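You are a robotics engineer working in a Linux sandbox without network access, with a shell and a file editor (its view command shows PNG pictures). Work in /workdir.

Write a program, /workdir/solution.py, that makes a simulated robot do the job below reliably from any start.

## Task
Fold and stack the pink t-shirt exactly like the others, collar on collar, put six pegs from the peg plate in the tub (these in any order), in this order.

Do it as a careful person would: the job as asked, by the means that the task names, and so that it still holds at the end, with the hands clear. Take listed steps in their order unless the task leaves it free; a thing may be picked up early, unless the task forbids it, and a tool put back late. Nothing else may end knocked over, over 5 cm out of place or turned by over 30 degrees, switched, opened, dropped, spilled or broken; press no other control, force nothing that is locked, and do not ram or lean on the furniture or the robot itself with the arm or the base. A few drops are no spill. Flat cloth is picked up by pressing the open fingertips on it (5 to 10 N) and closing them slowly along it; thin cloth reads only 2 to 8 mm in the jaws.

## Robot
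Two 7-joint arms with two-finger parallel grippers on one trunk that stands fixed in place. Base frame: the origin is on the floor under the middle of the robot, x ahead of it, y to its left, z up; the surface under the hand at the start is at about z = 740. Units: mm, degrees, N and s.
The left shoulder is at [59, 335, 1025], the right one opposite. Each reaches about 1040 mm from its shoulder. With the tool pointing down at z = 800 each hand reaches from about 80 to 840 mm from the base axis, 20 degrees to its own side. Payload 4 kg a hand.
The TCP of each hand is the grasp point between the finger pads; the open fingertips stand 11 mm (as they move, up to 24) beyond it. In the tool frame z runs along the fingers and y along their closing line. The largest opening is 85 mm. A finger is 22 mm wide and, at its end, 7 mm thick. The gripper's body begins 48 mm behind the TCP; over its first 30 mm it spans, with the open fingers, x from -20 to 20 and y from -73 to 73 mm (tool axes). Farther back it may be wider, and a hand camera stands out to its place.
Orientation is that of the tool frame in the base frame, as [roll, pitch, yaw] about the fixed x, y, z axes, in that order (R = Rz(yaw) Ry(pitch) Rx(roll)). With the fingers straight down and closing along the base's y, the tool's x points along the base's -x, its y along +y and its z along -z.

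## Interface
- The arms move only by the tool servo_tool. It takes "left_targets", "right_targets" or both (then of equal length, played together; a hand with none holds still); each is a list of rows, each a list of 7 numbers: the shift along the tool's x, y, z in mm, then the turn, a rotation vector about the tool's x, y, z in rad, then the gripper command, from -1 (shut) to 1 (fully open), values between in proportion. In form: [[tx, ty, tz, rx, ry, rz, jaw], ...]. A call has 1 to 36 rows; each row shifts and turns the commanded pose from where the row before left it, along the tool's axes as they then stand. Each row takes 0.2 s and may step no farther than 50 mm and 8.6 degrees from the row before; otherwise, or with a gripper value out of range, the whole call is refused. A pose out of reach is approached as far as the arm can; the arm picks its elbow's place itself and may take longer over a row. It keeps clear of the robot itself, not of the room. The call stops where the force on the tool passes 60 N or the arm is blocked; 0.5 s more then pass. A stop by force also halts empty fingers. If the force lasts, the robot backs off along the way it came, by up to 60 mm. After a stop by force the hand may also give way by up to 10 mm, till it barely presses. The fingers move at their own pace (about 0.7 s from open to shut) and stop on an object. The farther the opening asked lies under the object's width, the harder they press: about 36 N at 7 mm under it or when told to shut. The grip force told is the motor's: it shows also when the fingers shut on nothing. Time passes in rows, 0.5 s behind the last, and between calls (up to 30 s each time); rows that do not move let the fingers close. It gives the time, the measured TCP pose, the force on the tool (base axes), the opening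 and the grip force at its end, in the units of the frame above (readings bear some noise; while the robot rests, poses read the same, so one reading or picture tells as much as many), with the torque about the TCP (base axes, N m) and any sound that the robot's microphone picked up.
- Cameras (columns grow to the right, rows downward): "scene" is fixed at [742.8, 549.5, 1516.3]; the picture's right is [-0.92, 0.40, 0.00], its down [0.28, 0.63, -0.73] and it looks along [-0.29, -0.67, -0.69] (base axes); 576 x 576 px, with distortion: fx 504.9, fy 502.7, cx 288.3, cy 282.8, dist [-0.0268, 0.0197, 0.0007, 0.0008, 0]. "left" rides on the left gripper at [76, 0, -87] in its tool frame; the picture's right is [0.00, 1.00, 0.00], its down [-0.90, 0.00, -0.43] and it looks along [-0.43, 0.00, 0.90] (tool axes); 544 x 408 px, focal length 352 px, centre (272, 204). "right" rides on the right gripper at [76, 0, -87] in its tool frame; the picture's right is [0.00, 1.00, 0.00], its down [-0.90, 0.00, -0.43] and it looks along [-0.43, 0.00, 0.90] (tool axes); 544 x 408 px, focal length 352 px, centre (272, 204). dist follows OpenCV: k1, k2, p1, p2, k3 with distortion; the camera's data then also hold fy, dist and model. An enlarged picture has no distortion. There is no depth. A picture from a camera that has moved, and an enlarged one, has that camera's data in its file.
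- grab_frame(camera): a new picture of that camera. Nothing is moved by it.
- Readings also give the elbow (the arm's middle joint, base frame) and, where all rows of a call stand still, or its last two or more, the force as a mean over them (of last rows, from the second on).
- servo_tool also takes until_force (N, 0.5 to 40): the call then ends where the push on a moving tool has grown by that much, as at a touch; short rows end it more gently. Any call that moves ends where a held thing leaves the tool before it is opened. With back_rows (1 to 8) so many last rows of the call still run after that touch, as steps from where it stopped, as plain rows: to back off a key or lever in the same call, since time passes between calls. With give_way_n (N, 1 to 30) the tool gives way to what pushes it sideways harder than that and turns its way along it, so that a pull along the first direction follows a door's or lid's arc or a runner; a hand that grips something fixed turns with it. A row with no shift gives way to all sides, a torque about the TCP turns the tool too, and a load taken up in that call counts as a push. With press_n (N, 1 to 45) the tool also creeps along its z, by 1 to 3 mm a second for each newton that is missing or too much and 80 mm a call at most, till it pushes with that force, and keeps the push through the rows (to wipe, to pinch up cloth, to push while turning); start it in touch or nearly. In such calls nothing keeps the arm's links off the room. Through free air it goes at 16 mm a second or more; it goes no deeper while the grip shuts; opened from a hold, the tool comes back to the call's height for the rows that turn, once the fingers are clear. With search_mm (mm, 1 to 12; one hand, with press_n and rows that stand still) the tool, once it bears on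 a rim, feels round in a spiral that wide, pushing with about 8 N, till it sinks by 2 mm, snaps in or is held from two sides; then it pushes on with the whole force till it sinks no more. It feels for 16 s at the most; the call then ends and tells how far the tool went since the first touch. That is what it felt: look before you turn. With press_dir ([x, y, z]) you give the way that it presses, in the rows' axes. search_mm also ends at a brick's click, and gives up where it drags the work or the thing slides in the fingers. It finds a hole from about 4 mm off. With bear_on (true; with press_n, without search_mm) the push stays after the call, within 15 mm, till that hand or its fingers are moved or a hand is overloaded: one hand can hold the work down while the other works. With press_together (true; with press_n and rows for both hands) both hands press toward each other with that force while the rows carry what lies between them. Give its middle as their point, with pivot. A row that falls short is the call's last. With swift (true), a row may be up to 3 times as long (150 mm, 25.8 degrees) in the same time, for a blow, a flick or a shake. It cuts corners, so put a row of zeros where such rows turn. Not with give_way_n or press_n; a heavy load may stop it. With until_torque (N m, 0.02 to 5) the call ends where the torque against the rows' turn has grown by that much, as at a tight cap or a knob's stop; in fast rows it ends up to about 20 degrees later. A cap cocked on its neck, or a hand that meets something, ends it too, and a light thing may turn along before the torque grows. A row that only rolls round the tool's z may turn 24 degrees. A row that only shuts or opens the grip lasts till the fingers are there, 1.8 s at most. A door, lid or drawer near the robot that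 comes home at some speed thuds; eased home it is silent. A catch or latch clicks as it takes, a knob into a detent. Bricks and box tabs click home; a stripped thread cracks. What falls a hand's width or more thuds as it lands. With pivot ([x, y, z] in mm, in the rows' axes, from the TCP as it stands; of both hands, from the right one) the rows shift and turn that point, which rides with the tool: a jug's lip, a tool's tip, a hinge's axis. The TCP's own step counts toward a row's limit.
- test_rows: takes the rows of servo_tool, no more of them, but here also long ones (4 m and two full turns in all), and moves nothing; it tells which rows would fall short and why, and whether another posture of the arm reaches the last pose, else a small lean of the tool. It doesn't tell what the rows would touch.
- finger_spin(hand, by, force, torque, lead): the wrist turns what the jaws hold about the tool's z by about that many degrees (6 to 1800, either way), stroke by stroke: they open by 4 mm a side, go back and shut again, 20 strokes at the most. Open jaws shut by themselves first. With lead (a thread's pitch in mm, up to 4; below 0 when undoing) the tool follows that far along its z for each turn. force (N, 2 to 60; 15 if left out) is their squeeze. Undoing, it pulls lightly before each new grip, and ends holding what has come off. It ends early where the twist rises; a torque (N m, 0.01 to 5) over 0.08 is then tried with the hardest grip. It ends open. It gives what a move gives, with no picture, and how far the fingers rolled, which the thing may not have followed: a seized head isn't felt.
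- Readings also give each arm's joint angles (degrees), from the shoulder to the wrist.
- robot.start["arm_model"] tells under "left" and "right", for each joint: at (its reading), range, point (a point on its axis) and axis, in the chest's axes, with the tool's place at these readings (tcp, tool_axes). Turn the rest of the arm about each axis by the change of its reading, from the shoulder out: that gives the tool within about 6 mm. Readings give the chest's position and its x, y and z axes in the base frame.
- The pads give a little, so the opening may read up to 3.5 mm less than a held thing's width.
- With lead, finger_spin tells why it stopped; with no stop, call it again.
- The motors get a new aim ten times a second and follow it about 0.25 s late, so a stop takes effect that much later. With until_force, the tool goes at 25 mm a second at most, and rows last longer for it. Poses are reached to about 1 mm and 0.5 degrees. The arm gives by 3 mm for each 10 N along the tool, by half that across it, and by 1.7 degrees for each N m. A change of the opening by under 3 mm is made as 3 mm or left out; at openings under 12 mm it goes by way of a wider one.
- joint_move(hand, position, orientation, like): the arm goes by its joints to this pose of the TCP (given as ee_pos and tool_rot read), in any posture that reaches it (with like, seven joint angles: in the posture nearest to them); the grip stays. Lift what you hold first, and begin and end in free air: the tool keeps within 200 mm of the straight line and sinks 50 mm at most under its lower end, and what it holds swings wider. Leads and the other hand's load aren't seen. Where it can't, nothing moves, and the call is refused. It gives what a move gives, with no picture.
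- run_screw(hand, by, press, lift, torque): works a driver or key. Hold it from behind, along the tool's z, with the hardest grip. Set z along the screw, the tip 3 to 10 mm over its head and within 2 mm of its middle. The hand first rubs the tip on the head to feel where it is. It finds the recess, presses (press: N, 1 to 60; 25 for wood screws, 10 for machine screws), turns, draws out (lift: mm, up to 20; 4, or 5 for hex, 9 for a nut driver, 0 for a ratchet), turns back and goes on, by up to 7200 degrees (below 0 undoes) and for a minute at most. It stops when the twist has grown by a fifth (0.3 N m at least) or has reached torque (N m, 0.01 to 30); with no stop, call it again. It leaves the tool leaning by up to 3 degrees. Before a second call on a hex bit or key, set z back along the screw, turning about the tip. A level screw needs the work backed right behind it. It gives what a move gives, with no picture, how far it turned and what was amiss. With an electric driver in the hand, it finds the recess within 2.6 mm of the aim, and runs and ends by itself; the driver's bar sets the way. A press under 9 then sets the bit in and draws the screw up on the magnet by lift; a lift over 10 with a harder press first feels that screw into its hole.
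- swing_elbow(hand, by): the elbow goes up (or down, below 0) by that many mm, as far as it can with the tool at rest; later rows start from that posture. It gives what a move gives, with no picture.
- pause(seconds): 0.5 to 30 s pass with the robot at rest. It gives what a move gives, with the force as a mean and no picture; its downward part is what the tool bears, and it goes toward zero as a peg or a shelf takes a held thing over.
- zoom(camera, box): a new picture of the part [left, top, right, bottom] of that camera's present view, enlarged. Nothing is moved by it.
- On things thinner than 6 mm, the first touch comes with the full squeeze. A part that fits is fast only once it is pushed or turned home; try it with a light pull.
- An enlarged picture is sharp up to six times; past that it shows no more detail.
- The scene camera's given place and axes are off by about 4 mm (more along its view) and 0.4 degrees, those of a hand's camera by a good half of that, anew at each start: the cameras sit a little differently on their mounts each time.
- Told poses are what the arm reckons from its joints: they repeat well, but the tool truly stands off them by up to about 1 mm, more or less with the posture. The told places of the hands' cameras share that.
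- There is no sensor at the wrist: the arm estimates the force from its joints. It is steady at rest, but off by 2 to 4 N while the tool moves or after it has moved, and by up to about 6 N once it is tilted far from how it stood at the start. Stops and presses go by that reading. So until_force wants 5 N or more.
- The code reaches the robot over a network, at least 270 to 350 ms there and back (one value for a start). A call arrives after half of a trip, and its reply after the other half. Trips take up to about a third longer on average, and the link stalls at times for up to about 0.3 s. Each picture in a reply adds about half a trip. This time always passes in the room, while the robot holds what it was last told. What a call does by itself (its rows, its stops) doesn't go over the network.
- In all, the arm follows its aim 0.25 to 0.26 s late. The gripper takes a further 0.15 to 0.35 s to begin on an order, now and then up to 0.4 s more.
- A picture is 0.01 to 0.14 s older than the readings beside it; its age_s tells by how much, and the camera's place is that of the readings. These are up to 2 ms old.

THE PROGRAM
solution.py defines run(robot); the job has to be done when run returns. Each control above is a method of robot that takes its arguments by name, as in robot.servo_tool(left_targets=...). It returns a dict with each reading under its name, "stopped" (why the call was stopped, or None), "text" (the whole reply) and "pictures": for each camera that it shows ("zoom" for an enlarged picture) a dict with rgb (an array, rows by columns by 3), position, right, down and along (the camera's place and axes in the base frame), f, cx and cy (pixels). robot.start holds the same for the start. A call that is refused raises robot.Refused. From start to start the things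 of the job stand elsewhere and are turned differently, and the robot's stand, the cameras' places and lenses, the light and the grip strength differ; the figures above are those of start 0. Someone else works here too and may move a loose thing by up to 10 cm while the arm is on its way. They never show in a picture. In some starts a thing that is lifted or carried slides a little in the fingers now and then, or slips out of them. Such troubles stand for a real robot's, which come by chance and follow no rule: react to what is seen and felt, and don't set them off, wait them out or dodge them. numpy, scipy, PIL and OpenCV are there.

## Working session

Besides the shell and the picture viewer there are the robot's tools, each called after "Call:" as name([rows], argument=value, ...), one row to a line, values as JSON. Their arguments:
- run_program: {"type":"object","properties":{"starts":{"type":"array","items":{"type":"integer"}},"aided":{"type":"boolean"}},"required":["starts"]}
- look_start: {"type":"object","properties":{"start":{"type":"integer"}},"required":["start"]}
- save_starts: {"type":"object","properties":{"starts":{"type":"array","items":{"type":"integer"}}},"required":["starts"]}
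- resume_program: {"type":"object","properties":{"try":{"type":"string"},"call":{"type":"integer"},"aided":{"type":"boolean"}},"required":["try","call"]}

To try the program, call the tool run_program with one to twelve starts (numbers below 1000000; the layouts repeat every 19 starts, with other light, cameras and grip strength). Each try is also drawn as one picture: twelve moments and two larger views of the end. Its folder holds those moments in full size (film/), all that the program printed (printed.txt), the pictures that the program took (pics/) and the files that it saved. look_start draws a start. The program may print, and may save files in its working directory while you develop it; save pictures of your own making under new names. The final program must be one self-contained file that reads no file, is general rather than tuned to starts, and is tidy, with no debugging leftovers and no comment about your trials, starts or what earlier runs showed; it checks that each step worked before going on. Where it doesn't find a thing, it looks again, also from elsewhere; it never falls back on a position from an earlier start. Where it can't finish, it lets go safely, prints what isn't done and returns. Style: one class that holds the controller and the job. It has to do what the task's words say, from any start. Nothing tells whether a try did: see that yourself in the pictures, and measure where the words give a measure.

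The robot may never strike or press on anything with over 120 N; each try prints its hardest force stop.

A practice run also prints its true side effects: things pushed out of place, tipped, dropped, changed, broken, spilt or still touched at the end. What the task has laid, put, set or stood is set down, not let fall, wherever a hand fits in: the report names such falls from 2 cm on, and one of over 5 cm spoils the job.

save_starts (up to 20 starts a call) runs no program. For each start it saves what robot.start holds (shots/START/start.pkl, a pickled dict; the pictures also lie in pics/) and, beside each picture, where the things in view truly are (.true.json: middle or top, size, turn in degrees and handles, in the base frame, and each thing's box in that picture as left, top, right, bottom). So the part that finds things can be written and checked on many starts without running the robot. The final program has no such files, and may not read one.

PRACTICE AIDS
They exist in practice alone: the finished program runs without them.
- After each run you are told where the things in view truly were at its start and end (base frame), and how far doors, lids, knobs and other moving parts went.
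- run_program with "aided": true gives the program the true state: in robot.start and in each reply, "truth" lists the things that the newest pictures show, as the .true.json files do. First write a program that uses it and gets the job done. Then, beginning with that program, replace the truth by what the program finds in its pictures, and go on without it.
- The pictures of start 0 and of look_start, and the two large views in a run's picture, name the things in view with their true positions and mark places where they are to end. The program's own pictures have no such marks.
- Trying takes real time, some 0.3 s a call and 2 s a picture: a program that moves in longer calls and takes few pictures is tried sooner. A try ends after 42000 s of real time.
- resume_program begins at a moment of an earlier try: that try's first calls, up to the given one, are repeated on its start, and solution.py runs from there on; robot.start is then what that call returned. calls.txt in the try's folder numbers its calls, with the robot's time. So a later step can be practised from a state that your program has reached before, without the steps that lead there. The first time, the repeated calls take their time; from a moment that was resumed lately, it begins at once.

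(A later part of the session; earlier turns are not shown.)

```bash
cd /workdir && ls && wc -l src/*.py
```

```text
__pycache__
build.sh
core.py
dev.py
devjob.py
devlib.py
exp1.py
exp2.py
fake.py
job.py
mk.py
mm.py
mont.py
om.py
pics
runs
see.py
shots
solution.py
src
start0
strip.py
tmp
vis.py
  148 src/a_head.py
  122 src/b_see.py
  277 src/c_arm.py
  549 src/d_job.py
  111 src/e_pegs.py
 1207 total
```

```bash
cd /workdir && cat src/a_head.py src/c_arm.py
```

```text
"""Folds the pink t-shirt, stacks it on the pile of folded shirts, then puts the six pegs in the tub.

The shirt is drawn out of its heap, spread by its sleeves, turned over by its hem so that it lies
flat on its front, folded in from both sides, folded in half, and laid on the pile collar up.
For that last step the pile's tray is slid within reach of both hands, and afterwards put back.
Lengths are in mm and angles in degrees, in the robot's base frame.
"""
import re
from contextlib import suppress
from itertools import chain, product

import cv2
import numpy as np
from scipy import ndimage
from scipy.optimize import least_squares
from scipy.spatial import cKDTree
from scipy.spatial.transform import Rotation

# The robot.
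HANDS = ("left", "right")
SIDE = {"left": 1, "right": -1}
SHOULDER = {"left": np.array([59.0, 335.0, 1025.0]), "right": np.array([59.0, -335.0, 1025.0])}
UPPER_ARM, FOREARM, WRIST_TO_TCP, TCP_TO_TIP = 421.0, 314.0, 310.0, 24.2
# The bulk of a hand as balls (x, y, z, radius) in the tool frame.
HAND_BALLS = np.array([(80, 0, -90, 28), (0, 0, -80, 42), (0, 0, -180, 50), (0, 0, -310, 60),
                       (0, 42, -45, 24), (0, -42, -45, 24)])
EMPTY = 1.2  # shut jaws that read less than this hold nothing

# Heights and sizes of the things. Their places are taken from pictures.
TABLE = 740.0
HEAP_TOP = TABLE + 111
PILE_TOP, PILE_WIDTH, PILE_LENGTH = TABLE + 46, 189.0, 229.0
TRAY_HALF = np.array([112.5, 135.0])
TUB_FLOOR, TUB_RIM, TUB_RADIUS = TABLE + 4, TABLE + 75, 58.0
PEGS, PEG_FOOT, PEG_HEIGHT = 6, TABLE + 4, 16.0
PEG_GRIP, PEG_HELD = 11.0, 13.5  # the opening asked for a peg, and the least that is read with one in the jaws

# Half the outline of the flat shirt: u across from its middle, v down from the collar.
HALF_SHIRT = np.array([(0, 13), (51, 0), (62, 13), (135, 44), (247, 114), (198, 195), (162, 185), (162, 437), (0, 437)], float)
SHIRT_LENGTH, SHIRT_WIDTH, SLEEVE_REACH = 437.0, 324.0, 240.0

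# The folds.
CREASE = 88.0  # how far from the shirt's middle its sides are folded in
SLEEVE_PULL = 22.0  # how far a sleeve is drawn toward the collar, which keeps the side seam taut
HEM_STOP = 88.0  # how far short of the collar's edge the hands lay the hem
FOLD_GAIN = 13.0  # how far the fold moves on over the pile as the hands let go of it

# Ways of two hands that lay hanging cloth: v, height, and how far the fingers lean toward the cloth.
SLEEVE_LAY = [(110, 420, 30), (45, 385, 45), (85, 305, 45), (240, 135, 25), (385, 40, 0), (415, 14, 0)]
HEM_LAY = [(-15, 470, 30), (-15, 428, 45), (15, 408, 45), (28, 355, 45), (196, 156, 25), (378, 36, 0), (416, 8, 0)]
STACK_LAY = [(250, 190, 0), (195, 172, 0), (100, 105, 17), (40, 52, 31), (0, 14, 35)]

# The grid on which the table is mapped.
MAP_ORIGIN, MAP_CELL, MAP_SHAPE = np.array([60.0, -1500.0]), 4.0, (290, 750)


class Mishap(Exception):
    """A step did not come out as it should."""


class Miss(Mishap):
    """A grip failed before anything was moved, so the step can simply be tried again."""


# ---------------------------------------------------------------- plane geometry

def unit(degrees):
    return np.stack([np.cos(np.radians(degrees)), np.sin(np.radians(degrees))], -1)


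def bearing(vector):
    return float(np.degrees(np.arctan2(vector[1], vector[0])))


def wrap(degrees, period=360.0):
    return (degrees + period / 2) % period - period / 2


def norm(vectors):
    return np.linalg.norm(vectors, axis=-1)


def place(frame, points):
    """A frame is (x, y, bearing of v); its points are (u, v), with u a quarter turn clockwise from v."""
    points = np.asarray(points, float)
    return frame[..., :2] + points[..., :1] * unit(frame[..., 2] - 90) + points[..., 1:] * unit(frame[..., 2])


def local(frame, points):
    """The inverse of `place`."""
    return (np.asarray(points, float) - frame[:2]) @ unit(frame[2] - np.array([90, 0])).T


def heading(frame, way):
    return bearing(place(frame, way) - frame[:2])


def resample(ring, step):
    ring = np.vstack([ring, ring[:1]])
    way = np.r_[0, np.cumsum(norm(np.diff(ring, axis=0)))]
    at = np.arange(0, way[-1], step)
    return np.c_[np.interp(at, way, ring[:, 0]), np.interp(at, way, ring[:, 1])]


def area(ring):
    return cv2.contourArea(ring.astype(np.float32))


def middle(ring):
    moments = cv2.moments(ring.astype(np.float32))
    return np.array([moments["m10"], moments["m01"]]) / moments["m00"]


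def box(ring):
    """The smallest rectangle round a ring: middle, width, length and bearing of the length."""
    centre, (a, b), angle = cv2.minAreaRect(ring.astype(np.float32))
    return np.array(centre), min(a, b), max(a, b), angle if a > b else angle + 90


def corner(ring, way, among=slice(None)):
    """The ring's farthest point along `way`, and the unit vector from there into the ring."""
    tip = ring[among][np.argmax(ring[among] @ way)]
    inward = ring[norm(ring - tip) < 35].mean(0) - tip
    return tip, inward / max(norm(inward), 1e-6)


def register(model, ring, frame):
    """Moves the frame till its model points lie on the ring. Also gives each point's distance from it."""
    tree = cKDTree(ring)
    for scale in (15.0, 3.0):
        fit = least_squares(lambda d: tree.query(place(frame + d - 100, model))[0], np.full(3, 100.0),
                            loss="cauchy", f_scale=scale, diff_step=0.004, x_scale=[1, 1, 0.3], max_nfev=25)
        frame = frame + fit.x - 100
    return frame, tree.query(place(frame, model))[0]


SHIRT = resample(np.vstack([HALF_SHIRT, HALF_SHIRT[::-1] * [-1, 1]]), 8.0)
TRAY = resample(np.array([(-1, -1), (1, -1), (1, 1), (-1, 1)]) * TRAY_HALF, 6.0)


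def fit_shirt(ring):
    """The frame of a flat shirt with this outline, and the misfit of each point of its model."""
    tree = cKDTree(ring)
    frames = [np.r_[middle(ring) - middle(SHIRT)[1] * unit(turn), turn] for turn in range(0, 360, 10)]
    frames.sort(key=lambda frame: np.minimum(tree.query(place(frame, SHIRT))[0], 40).mean())
    return min((register(SHIRT, ring, frame) for frame in frames[:2]), key=lambda fit: np.minimum(fit[1], 40).mean())


# ---------------------------------------------------------------- poses
# A pose is (x, y, z of the TCP, azimuth of the tool's x, lean x, lean y, opening). The lean tells by how
# many degrees, and to which side, the fingers point away from straight down.

def tool_axes(poses):
    c, s = np.cos(np.radians(poses[..., 3])), np.sin(np.radians(poses[..., 3]))
    zero = np.zeros_like(c)
    upright = np.stack([c, s, zero, s, -c, zero, zero, zero, zero - 1], -1).reshape(*c.shape, 3, 3)
    return Rotation.from_rotvec(np.stack([poses[..., 5], -poses[..., 4], zero], -1), degrees=True).as_matrix() @ upright


def poses_at(points, az, leans, opening, offsets):
    """The poses that put the tool's points `offsets` at `points`, one for each lean."""
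    poses = np.zeros((len(leans), 7))
    poses[:, 3], poses[:, 4:6], poses[:, 6] = az, leans, opening
    poses[:, :3] = points - (tool_axes(poses) @ np.asarray(offsets, float)[..., None])[..., 0]
    return poses


def strain(hand, poses):
    """How far (mm or degrees) poses lie outside the arm's comfortable range; 0 inside."""
    fingers = tool_axes(poses)[..., 2]
    arm = poses[..., :3] - WRIST_TO_TCP * fingers - SHOULDER[hand]
    span = np.clip(norm(arm), 266, 712)[..., None]
    line = arm / norm(arm)[..., None]
    up = [0, 0, 1] - line[..., 2:] * line
    along = (span ** 2 + FOREARM ** 2 - UPPER_ARM ** 2) / (2 * span)
    forearm = (along * line - np.sqrt(FOREARM ** 2 - along ** 2) * up / (norm(up)[..., None] + 1e-9)) / FOREARM
    bend = np.degrees(np.arccos(np.clip((forearm * fingers).sum(-1), -1, 1)))
    return np.abs(norm(arm) - span[..., 0]) + np.maximum(bend - 106, 0) + np.maximum(110 - arm[..., 0], 0)


def carried(poses, points):
    """Where points of the tool frame are, for each pose."""
    return poses[:, None, :3] + np.einsum("nij,kj->nki", tool_axes(poses), np.asarray(points, float))


def gaps(left, right):
    """The room between the two hands, for each pair of poses."""
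    centres, radii = HAND_BALLS[:, :3], HAND_BALLS[:, 3]
    apart = norm(carried(left, centres)[:, None, :, None] - carried(right, centres)[None, :, None])
    return (apart - radii - radii[:, None]).min((2, 3))


def outward(hand, point):
    """The bearing from a hand's shoulder to a point."""
    return bearing(np.asarray(point[:2]) - SHOULDER[hand][:2])


def finger_length(opening):
    """How far the fingertips stand beyond the TCP."""
    return TCP_TO_TIP - 57.15 * (1 - np.sqrt(1 - (opening / 114.3 - 0.103) ** 2))


def shifted(pose, by=(0, 0, 0), opening=None):
    return np.r_[pose[:3] + by, pose[3:6], pose[6] if opening is None else opening]


def servo_rows(path):
    """The rows for servo_tool that lead from each pose of a path to the next."""
    rows = []
    for a, b in zip(path, path[1:]):
        axes = tool_axes(a)
        turn = Rotation.from_matrix(axes.T @ tool_axes(b)).as_rotvec()
        rows.append(np.r_[axes.T @ (b[:3] - a[:3]), turn, np.clip(b[6] / 42.5 - 1, -1, 1)].tolist())
    return rows


def clearance(free):
    """For each cell of a map, how far it lies inside the free part (below 0: outside)."""
    return MAP_CELL * (ndimage.distance_transform_edt(free) - ndimage.distance_transform_edt(~free))


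LEANS = np.stack(np.meshgrid(np.arange(-100, 101, 4.0), np.arange(-100, 101, 4.0)), -1).reshape(-1, 2)


class Job:
    """Controls the two arms and does the job."""

    def __init__(self, robot):
        self.robot = robot
        self.now = robot.start
        self.aim = {}  # the pose that each hand was last told to take
        for hand in HANDS:
            roll = self.now[hand + "_joint angles"][6]
            self.aim[hand] = self.measured(hand, outward(hand, self.now[hand + "_ee_pos"]) - SIDE[hand] * roll)
        self.margin = 20  # how far a hand that pinches cloth keeps from tall things
        self.cells = MAP_ORIGIN + MAP_CELL * np.stack(np.mgrid[:MAP_SHAPE[0], :MAP_SHAPE[1]], -1)
        self.bare = np.zeros(MAP_SHAPE, bool)
        self.low = np.zeros(MAP_SHAPE, bool)
        self.views = []
        # From the map: the table's cells, front edge and right end, and the room at each cell for cloth, fingertips and hands.
        self.table = self.front = self.wall = self.room = self.tip_room = self.hand_room = None
        # Frames: where the flat shirt should lie, where it does lie, the pile, and its tray.
        self.plan = self.frame = self.pile = self.tray = None
        self.ring = None  # the pink shirt's outline as last seen
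        self.folder = None  # the hand that folds the sides

    @staticmethod
    def retry(step, look):
        """Does a step; after a miss, looks and tries again."""
        for _ in range(2):
            try:
                return step()
            except Miss:
                look()
        return step()

    # ------------------------------------------------------------ moving

    def measured(self, hand, near_az):
        """The pose that the hand reads, its azimuth within half a turn of `near_az`."""
        axes = Rotation.from_euler("xyz", self.now[hand + "_tool_rot"], degrees=True).as_matrix()
        fingers = axes[:, 2]
        lean = unit(bearing(fingers)) * bearing((-fingers[2], norm(fingers[:2])))
        upright = Rotation.from_rotvec([-lean[1], lean[0], 0.0], degrees=True).as_matrix() @ axes
        az = near_az + wrap(bearing(upright[:, 0]) - near_az)
        return np.r_[self.now[hand + "_ee_pos"], az, lean, self.now[hand + "_opening"]]

    def tip(self, hand):
        return self.aim[hand][:3] + TCP_TO_TIP * tool_axes(self.aim[hand])[:, 2]

    def pose(self, hand, point, az=None, opening=None, lean=(0, 0), offset=(0, 0, TCP_TO_TIP), shun=()):
        """The pose with the fingertips at a point, as near to the wished lean as the arm allows.

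        `shun` holds the bearings toward which the lean had better not give way."""
        az = self.aim[hand][3] if az is None else az
        opening = self.aim[hand][6] if opening is None else opening
        options = poses_at(point, az, LEANS + lean, opening, offset)
        cost = 20 * strain(hand, options) + norm(LEANS) + 1e3 * (norm(LEANS + lean) > 105)
        cost += sum(3 * np.maximum(LEANS @ unit(way), 0) for way in shun)
        return options[np.argmin(cost)]

    def raised(self, hand, pose, height):
        """A pose that much higher, leaning more if the arm needs it."""
        return self.pose(hand, pose[:3] + (0, 0, height), pose[3], pose[6], pose[4:6], (0, 0, 0))

    def best_hand(self, *points):
        """The hand that reaches all the points with the least lean."""
        def effort(hand):
            return max(norm(self.pose(hand, point)[4:6]) + 0.01 * norm(point - SHOULDER[hand]) for point in map(np.array, points))
        return min(HANDS, key=effort)

    def move(self, routes, step=48.0, resumes=8, **options):
        """Takes the hands through their waypoints together; a waypoint is a pose or (pose, step).

        Returns False if the touch asked for in the options ended the move."""
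        routes = {hand: route if isinstance(route, list) else [route] for hand, route in routes.items()}
        paths = {hand: [self.aim[hand]] for hand in routes}
        for k in range(max(map(len, routes.values()))):
            goals, count = {}, 1
            for hand, route in routes.items():
                goal = route[min(k, len(route) - 1)]
                goals[hand], pace = goal if isinstance(goal, tuple) else (goal, step)
                change = goals[hand] - paths[hand][-1]
                turn = abs(change[3]) + norm(change[4:6])
                count = max(count, norm(change[:3]) / pace, turn / 8)
            for hand, goal in goals.items():
                part = np.linspace(paths[hand][-1], goal, int(np.ceil(count - 1e-6)) + 1)[1:]
                part[:, 6] = goal[6]
                paths[hand].extend(part)
        count = len(paths[next(iter(paths))]) - 1
        for first in range(0, count, 36):
            parts = {hand: np.array(path[first:first + 37]) for hand, path in paths.items()}
            rows = {hand + "_targets": servo_rows(part) for hand, part in parts.items()}
            self.now = self.robot.servo_tool(**rows, **options)
            stopped = self.now["stopped"] or ""
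            cut = re.search(r"row (\d+)", stopped + "".join(str(text) for key, text in self.now.items() if "out of reach" in key))
            done = min(first + (int(cut[1]) if cut else 36), count)
            for hand, path in paths.items():
                self.aim[hand] = path[done].copy()
                if stopped or cut:
                    self.aim[hand][:6] = self.measured(hand, path[done][3])[:6]
            if not (stopped or cut):
                continue
            unloaded = max(norm(self.now[hand + "_contact_force"]) for hand in paths) < 8
            if stopped and "held thing" not in stopped and not (unloaded and "blocked;" in stopped):
                if "until_force" in options:
                    return False
                raise Mishap("the arm met something")
            if not resumes or not stopped and any(norm(self.aim[hand][:3] - path[done][:3]) > 30 for hand, path in paths.items()):
                raise Mishap("a place was out of reach")
            return self.move({hand: path[done + (not stopped):] for hand, path in paths.items()}, step, resumes - 1, **options)
        return True

    def swing(self, hand, pose):
        """Goes to a pose by the joints, into the posture with the elbow up and the wrist unwound."""
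        axes = tool_axes(pose)
        out = outward(hand, pose[:3] - WRIST_TO_TCP * axes[:, 2])
        like = [-SIDE[hand] * out, 15, 0, 80, 0, 80, float(np.clip(-SIDE[hand] * (pose[3] - out), -170, 170))]
        try:
            self.now = self.robot.joint_move(hand=hand, position=pose[:3].tolist(), like=like,
                                             orientation=Rotation.from_matrix(axes).as_euler("xyz", degrees=True).tolist())
            self.aim[hand][:6] = self.measured(hand, pose[3])[:6] if self.now["stopped"] else pose[:6]
        except self.robot.Refused:
            self.move({hand: pose})

    def straighten(self, hand):
        """The elbow sinks to one side over many moves, which uses up the joints' range."""
        joints = self.now[hand + "_joint angles"]
        if max(abs(joints[2]), abs(joints[4])) > 35:
            self.swing(hand, self.aim[hand].copy())

    def parked(self, hand, clear_of):
        """A pose high up on the hand's own side, well away from a place."""
        y = SIDE[hand] * max(260, SIDE[hand] * clear_of[1] + 500)
        return self.pose(hand, (440, y, 1130), 0, 85, (20, 0))

    def alone(self, hand, pose, place_of_work):
        """Takes one empty hand to a pose and the other out of its way."""
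        other = HANDS[hand == "left"]
        goals = {hand: pose, other: self.parked(other, place_of_work)}
        with suppress(Mishap):
            self.move({each: self.raised(each, aim, np.clip(920 - aim[2], 0, 200)) for each, aim in self.aim.items()}, resumes=0)
        try:
            self.move(goals)
        except Mishap:
            for each in (other, hand):
                self.swing(each, goals[each])
                self.aim[each][6] = goals[each][6]
        for each in HANDS:
            self.straighten(each)

    # ------------------------------------------------------------ looking

    def picture(self, hand):
        return self.robot.grab_frame(camera=hand)["pictures"][hand]

    def view(self, hand, point, distance, opening=85):
        """Looks down on a point, which comes to lie a little above the open fingers in the picture."""
        sight = np.array([76.0, 0.0, -87.0]) + distance * np.array([-0.35, 0.0, 0.937])
        self.alone(hand, self.pose(hand, point, 0, opening, (25, 0), sight), point)
        return self.picture(hand)

    def chart(self, picture):
        """Enters in the map where a picture shows bare table, and where nothing but flat wooden things."""
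        masks = colours(picture)
        self.views.append(picture)
        self.bare |= sample(picture, masks["table"], self.cells, TABLE) > 0.5
        self.low |= sample(picture, masks["table"] | masks["brown"], self.cells, TABLE) > 0.5
        labels, _ = ndimage.label(ndimage.binary_opening(self.bare, iterations=2))
        if not labels.any():
            raise Mishap("the table was not found")
        self.table = labels == 1 + np.argmax(np.bincount(labels.ravel())[1:])
        self.front, self.wall = np.percentile(self.cells[self.table][:, 0], 2), self.cells[self.table][:, 1].min()
        before = self.cells[..., 0] < self.front + 12
        self.room = clearance(self.table)
        self.tip_room = clearance(self.table | before)
        self.hand_room = clearance(ndimage.binary_closing(self.low, iterations=2) | before)

    @staticmethod
    def lookup(layer, points):
        cells = np.clip(np.rint((points[..., :2] - MAP_ORIGIN) / MAP_CELL).astype(int), 0, np.array(MAP_SHAPE) - 1)
        return layer[cells[..., 0], cells[..., 1]]

    def sweep(self):
        """Pictures from high up all along the table, keeping well inside the part of it seen so far."""
        for hand, way in (("right", -1), ("left", 1)):
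            y = 250.0 * way
            for _ in range(4):
                self.alone(hand, self.pose(hand, (490, y, 1290), 0, 85, (37, 0)), (490, y))
                picture = self.picture(hand)
                self.chart(picture)
                yield picture
                farther = min(way * y + 300, (way * self.cells[self.table][:, 1]).max() - 280, 760)
                if farther < way * y + 80:
                    break
                y = way * farther

    def search(self, find, what, pictures=None):
        """What `find` makes of the first picture that shows the thing; if none at hand does, new ones are taken."""
        for picture in chain(pictures or self.views[::-1], self.sweep()):
            found = find(picture)
            if found is not None:
                return found
        raise Mishap(f"{what} was not found")
```

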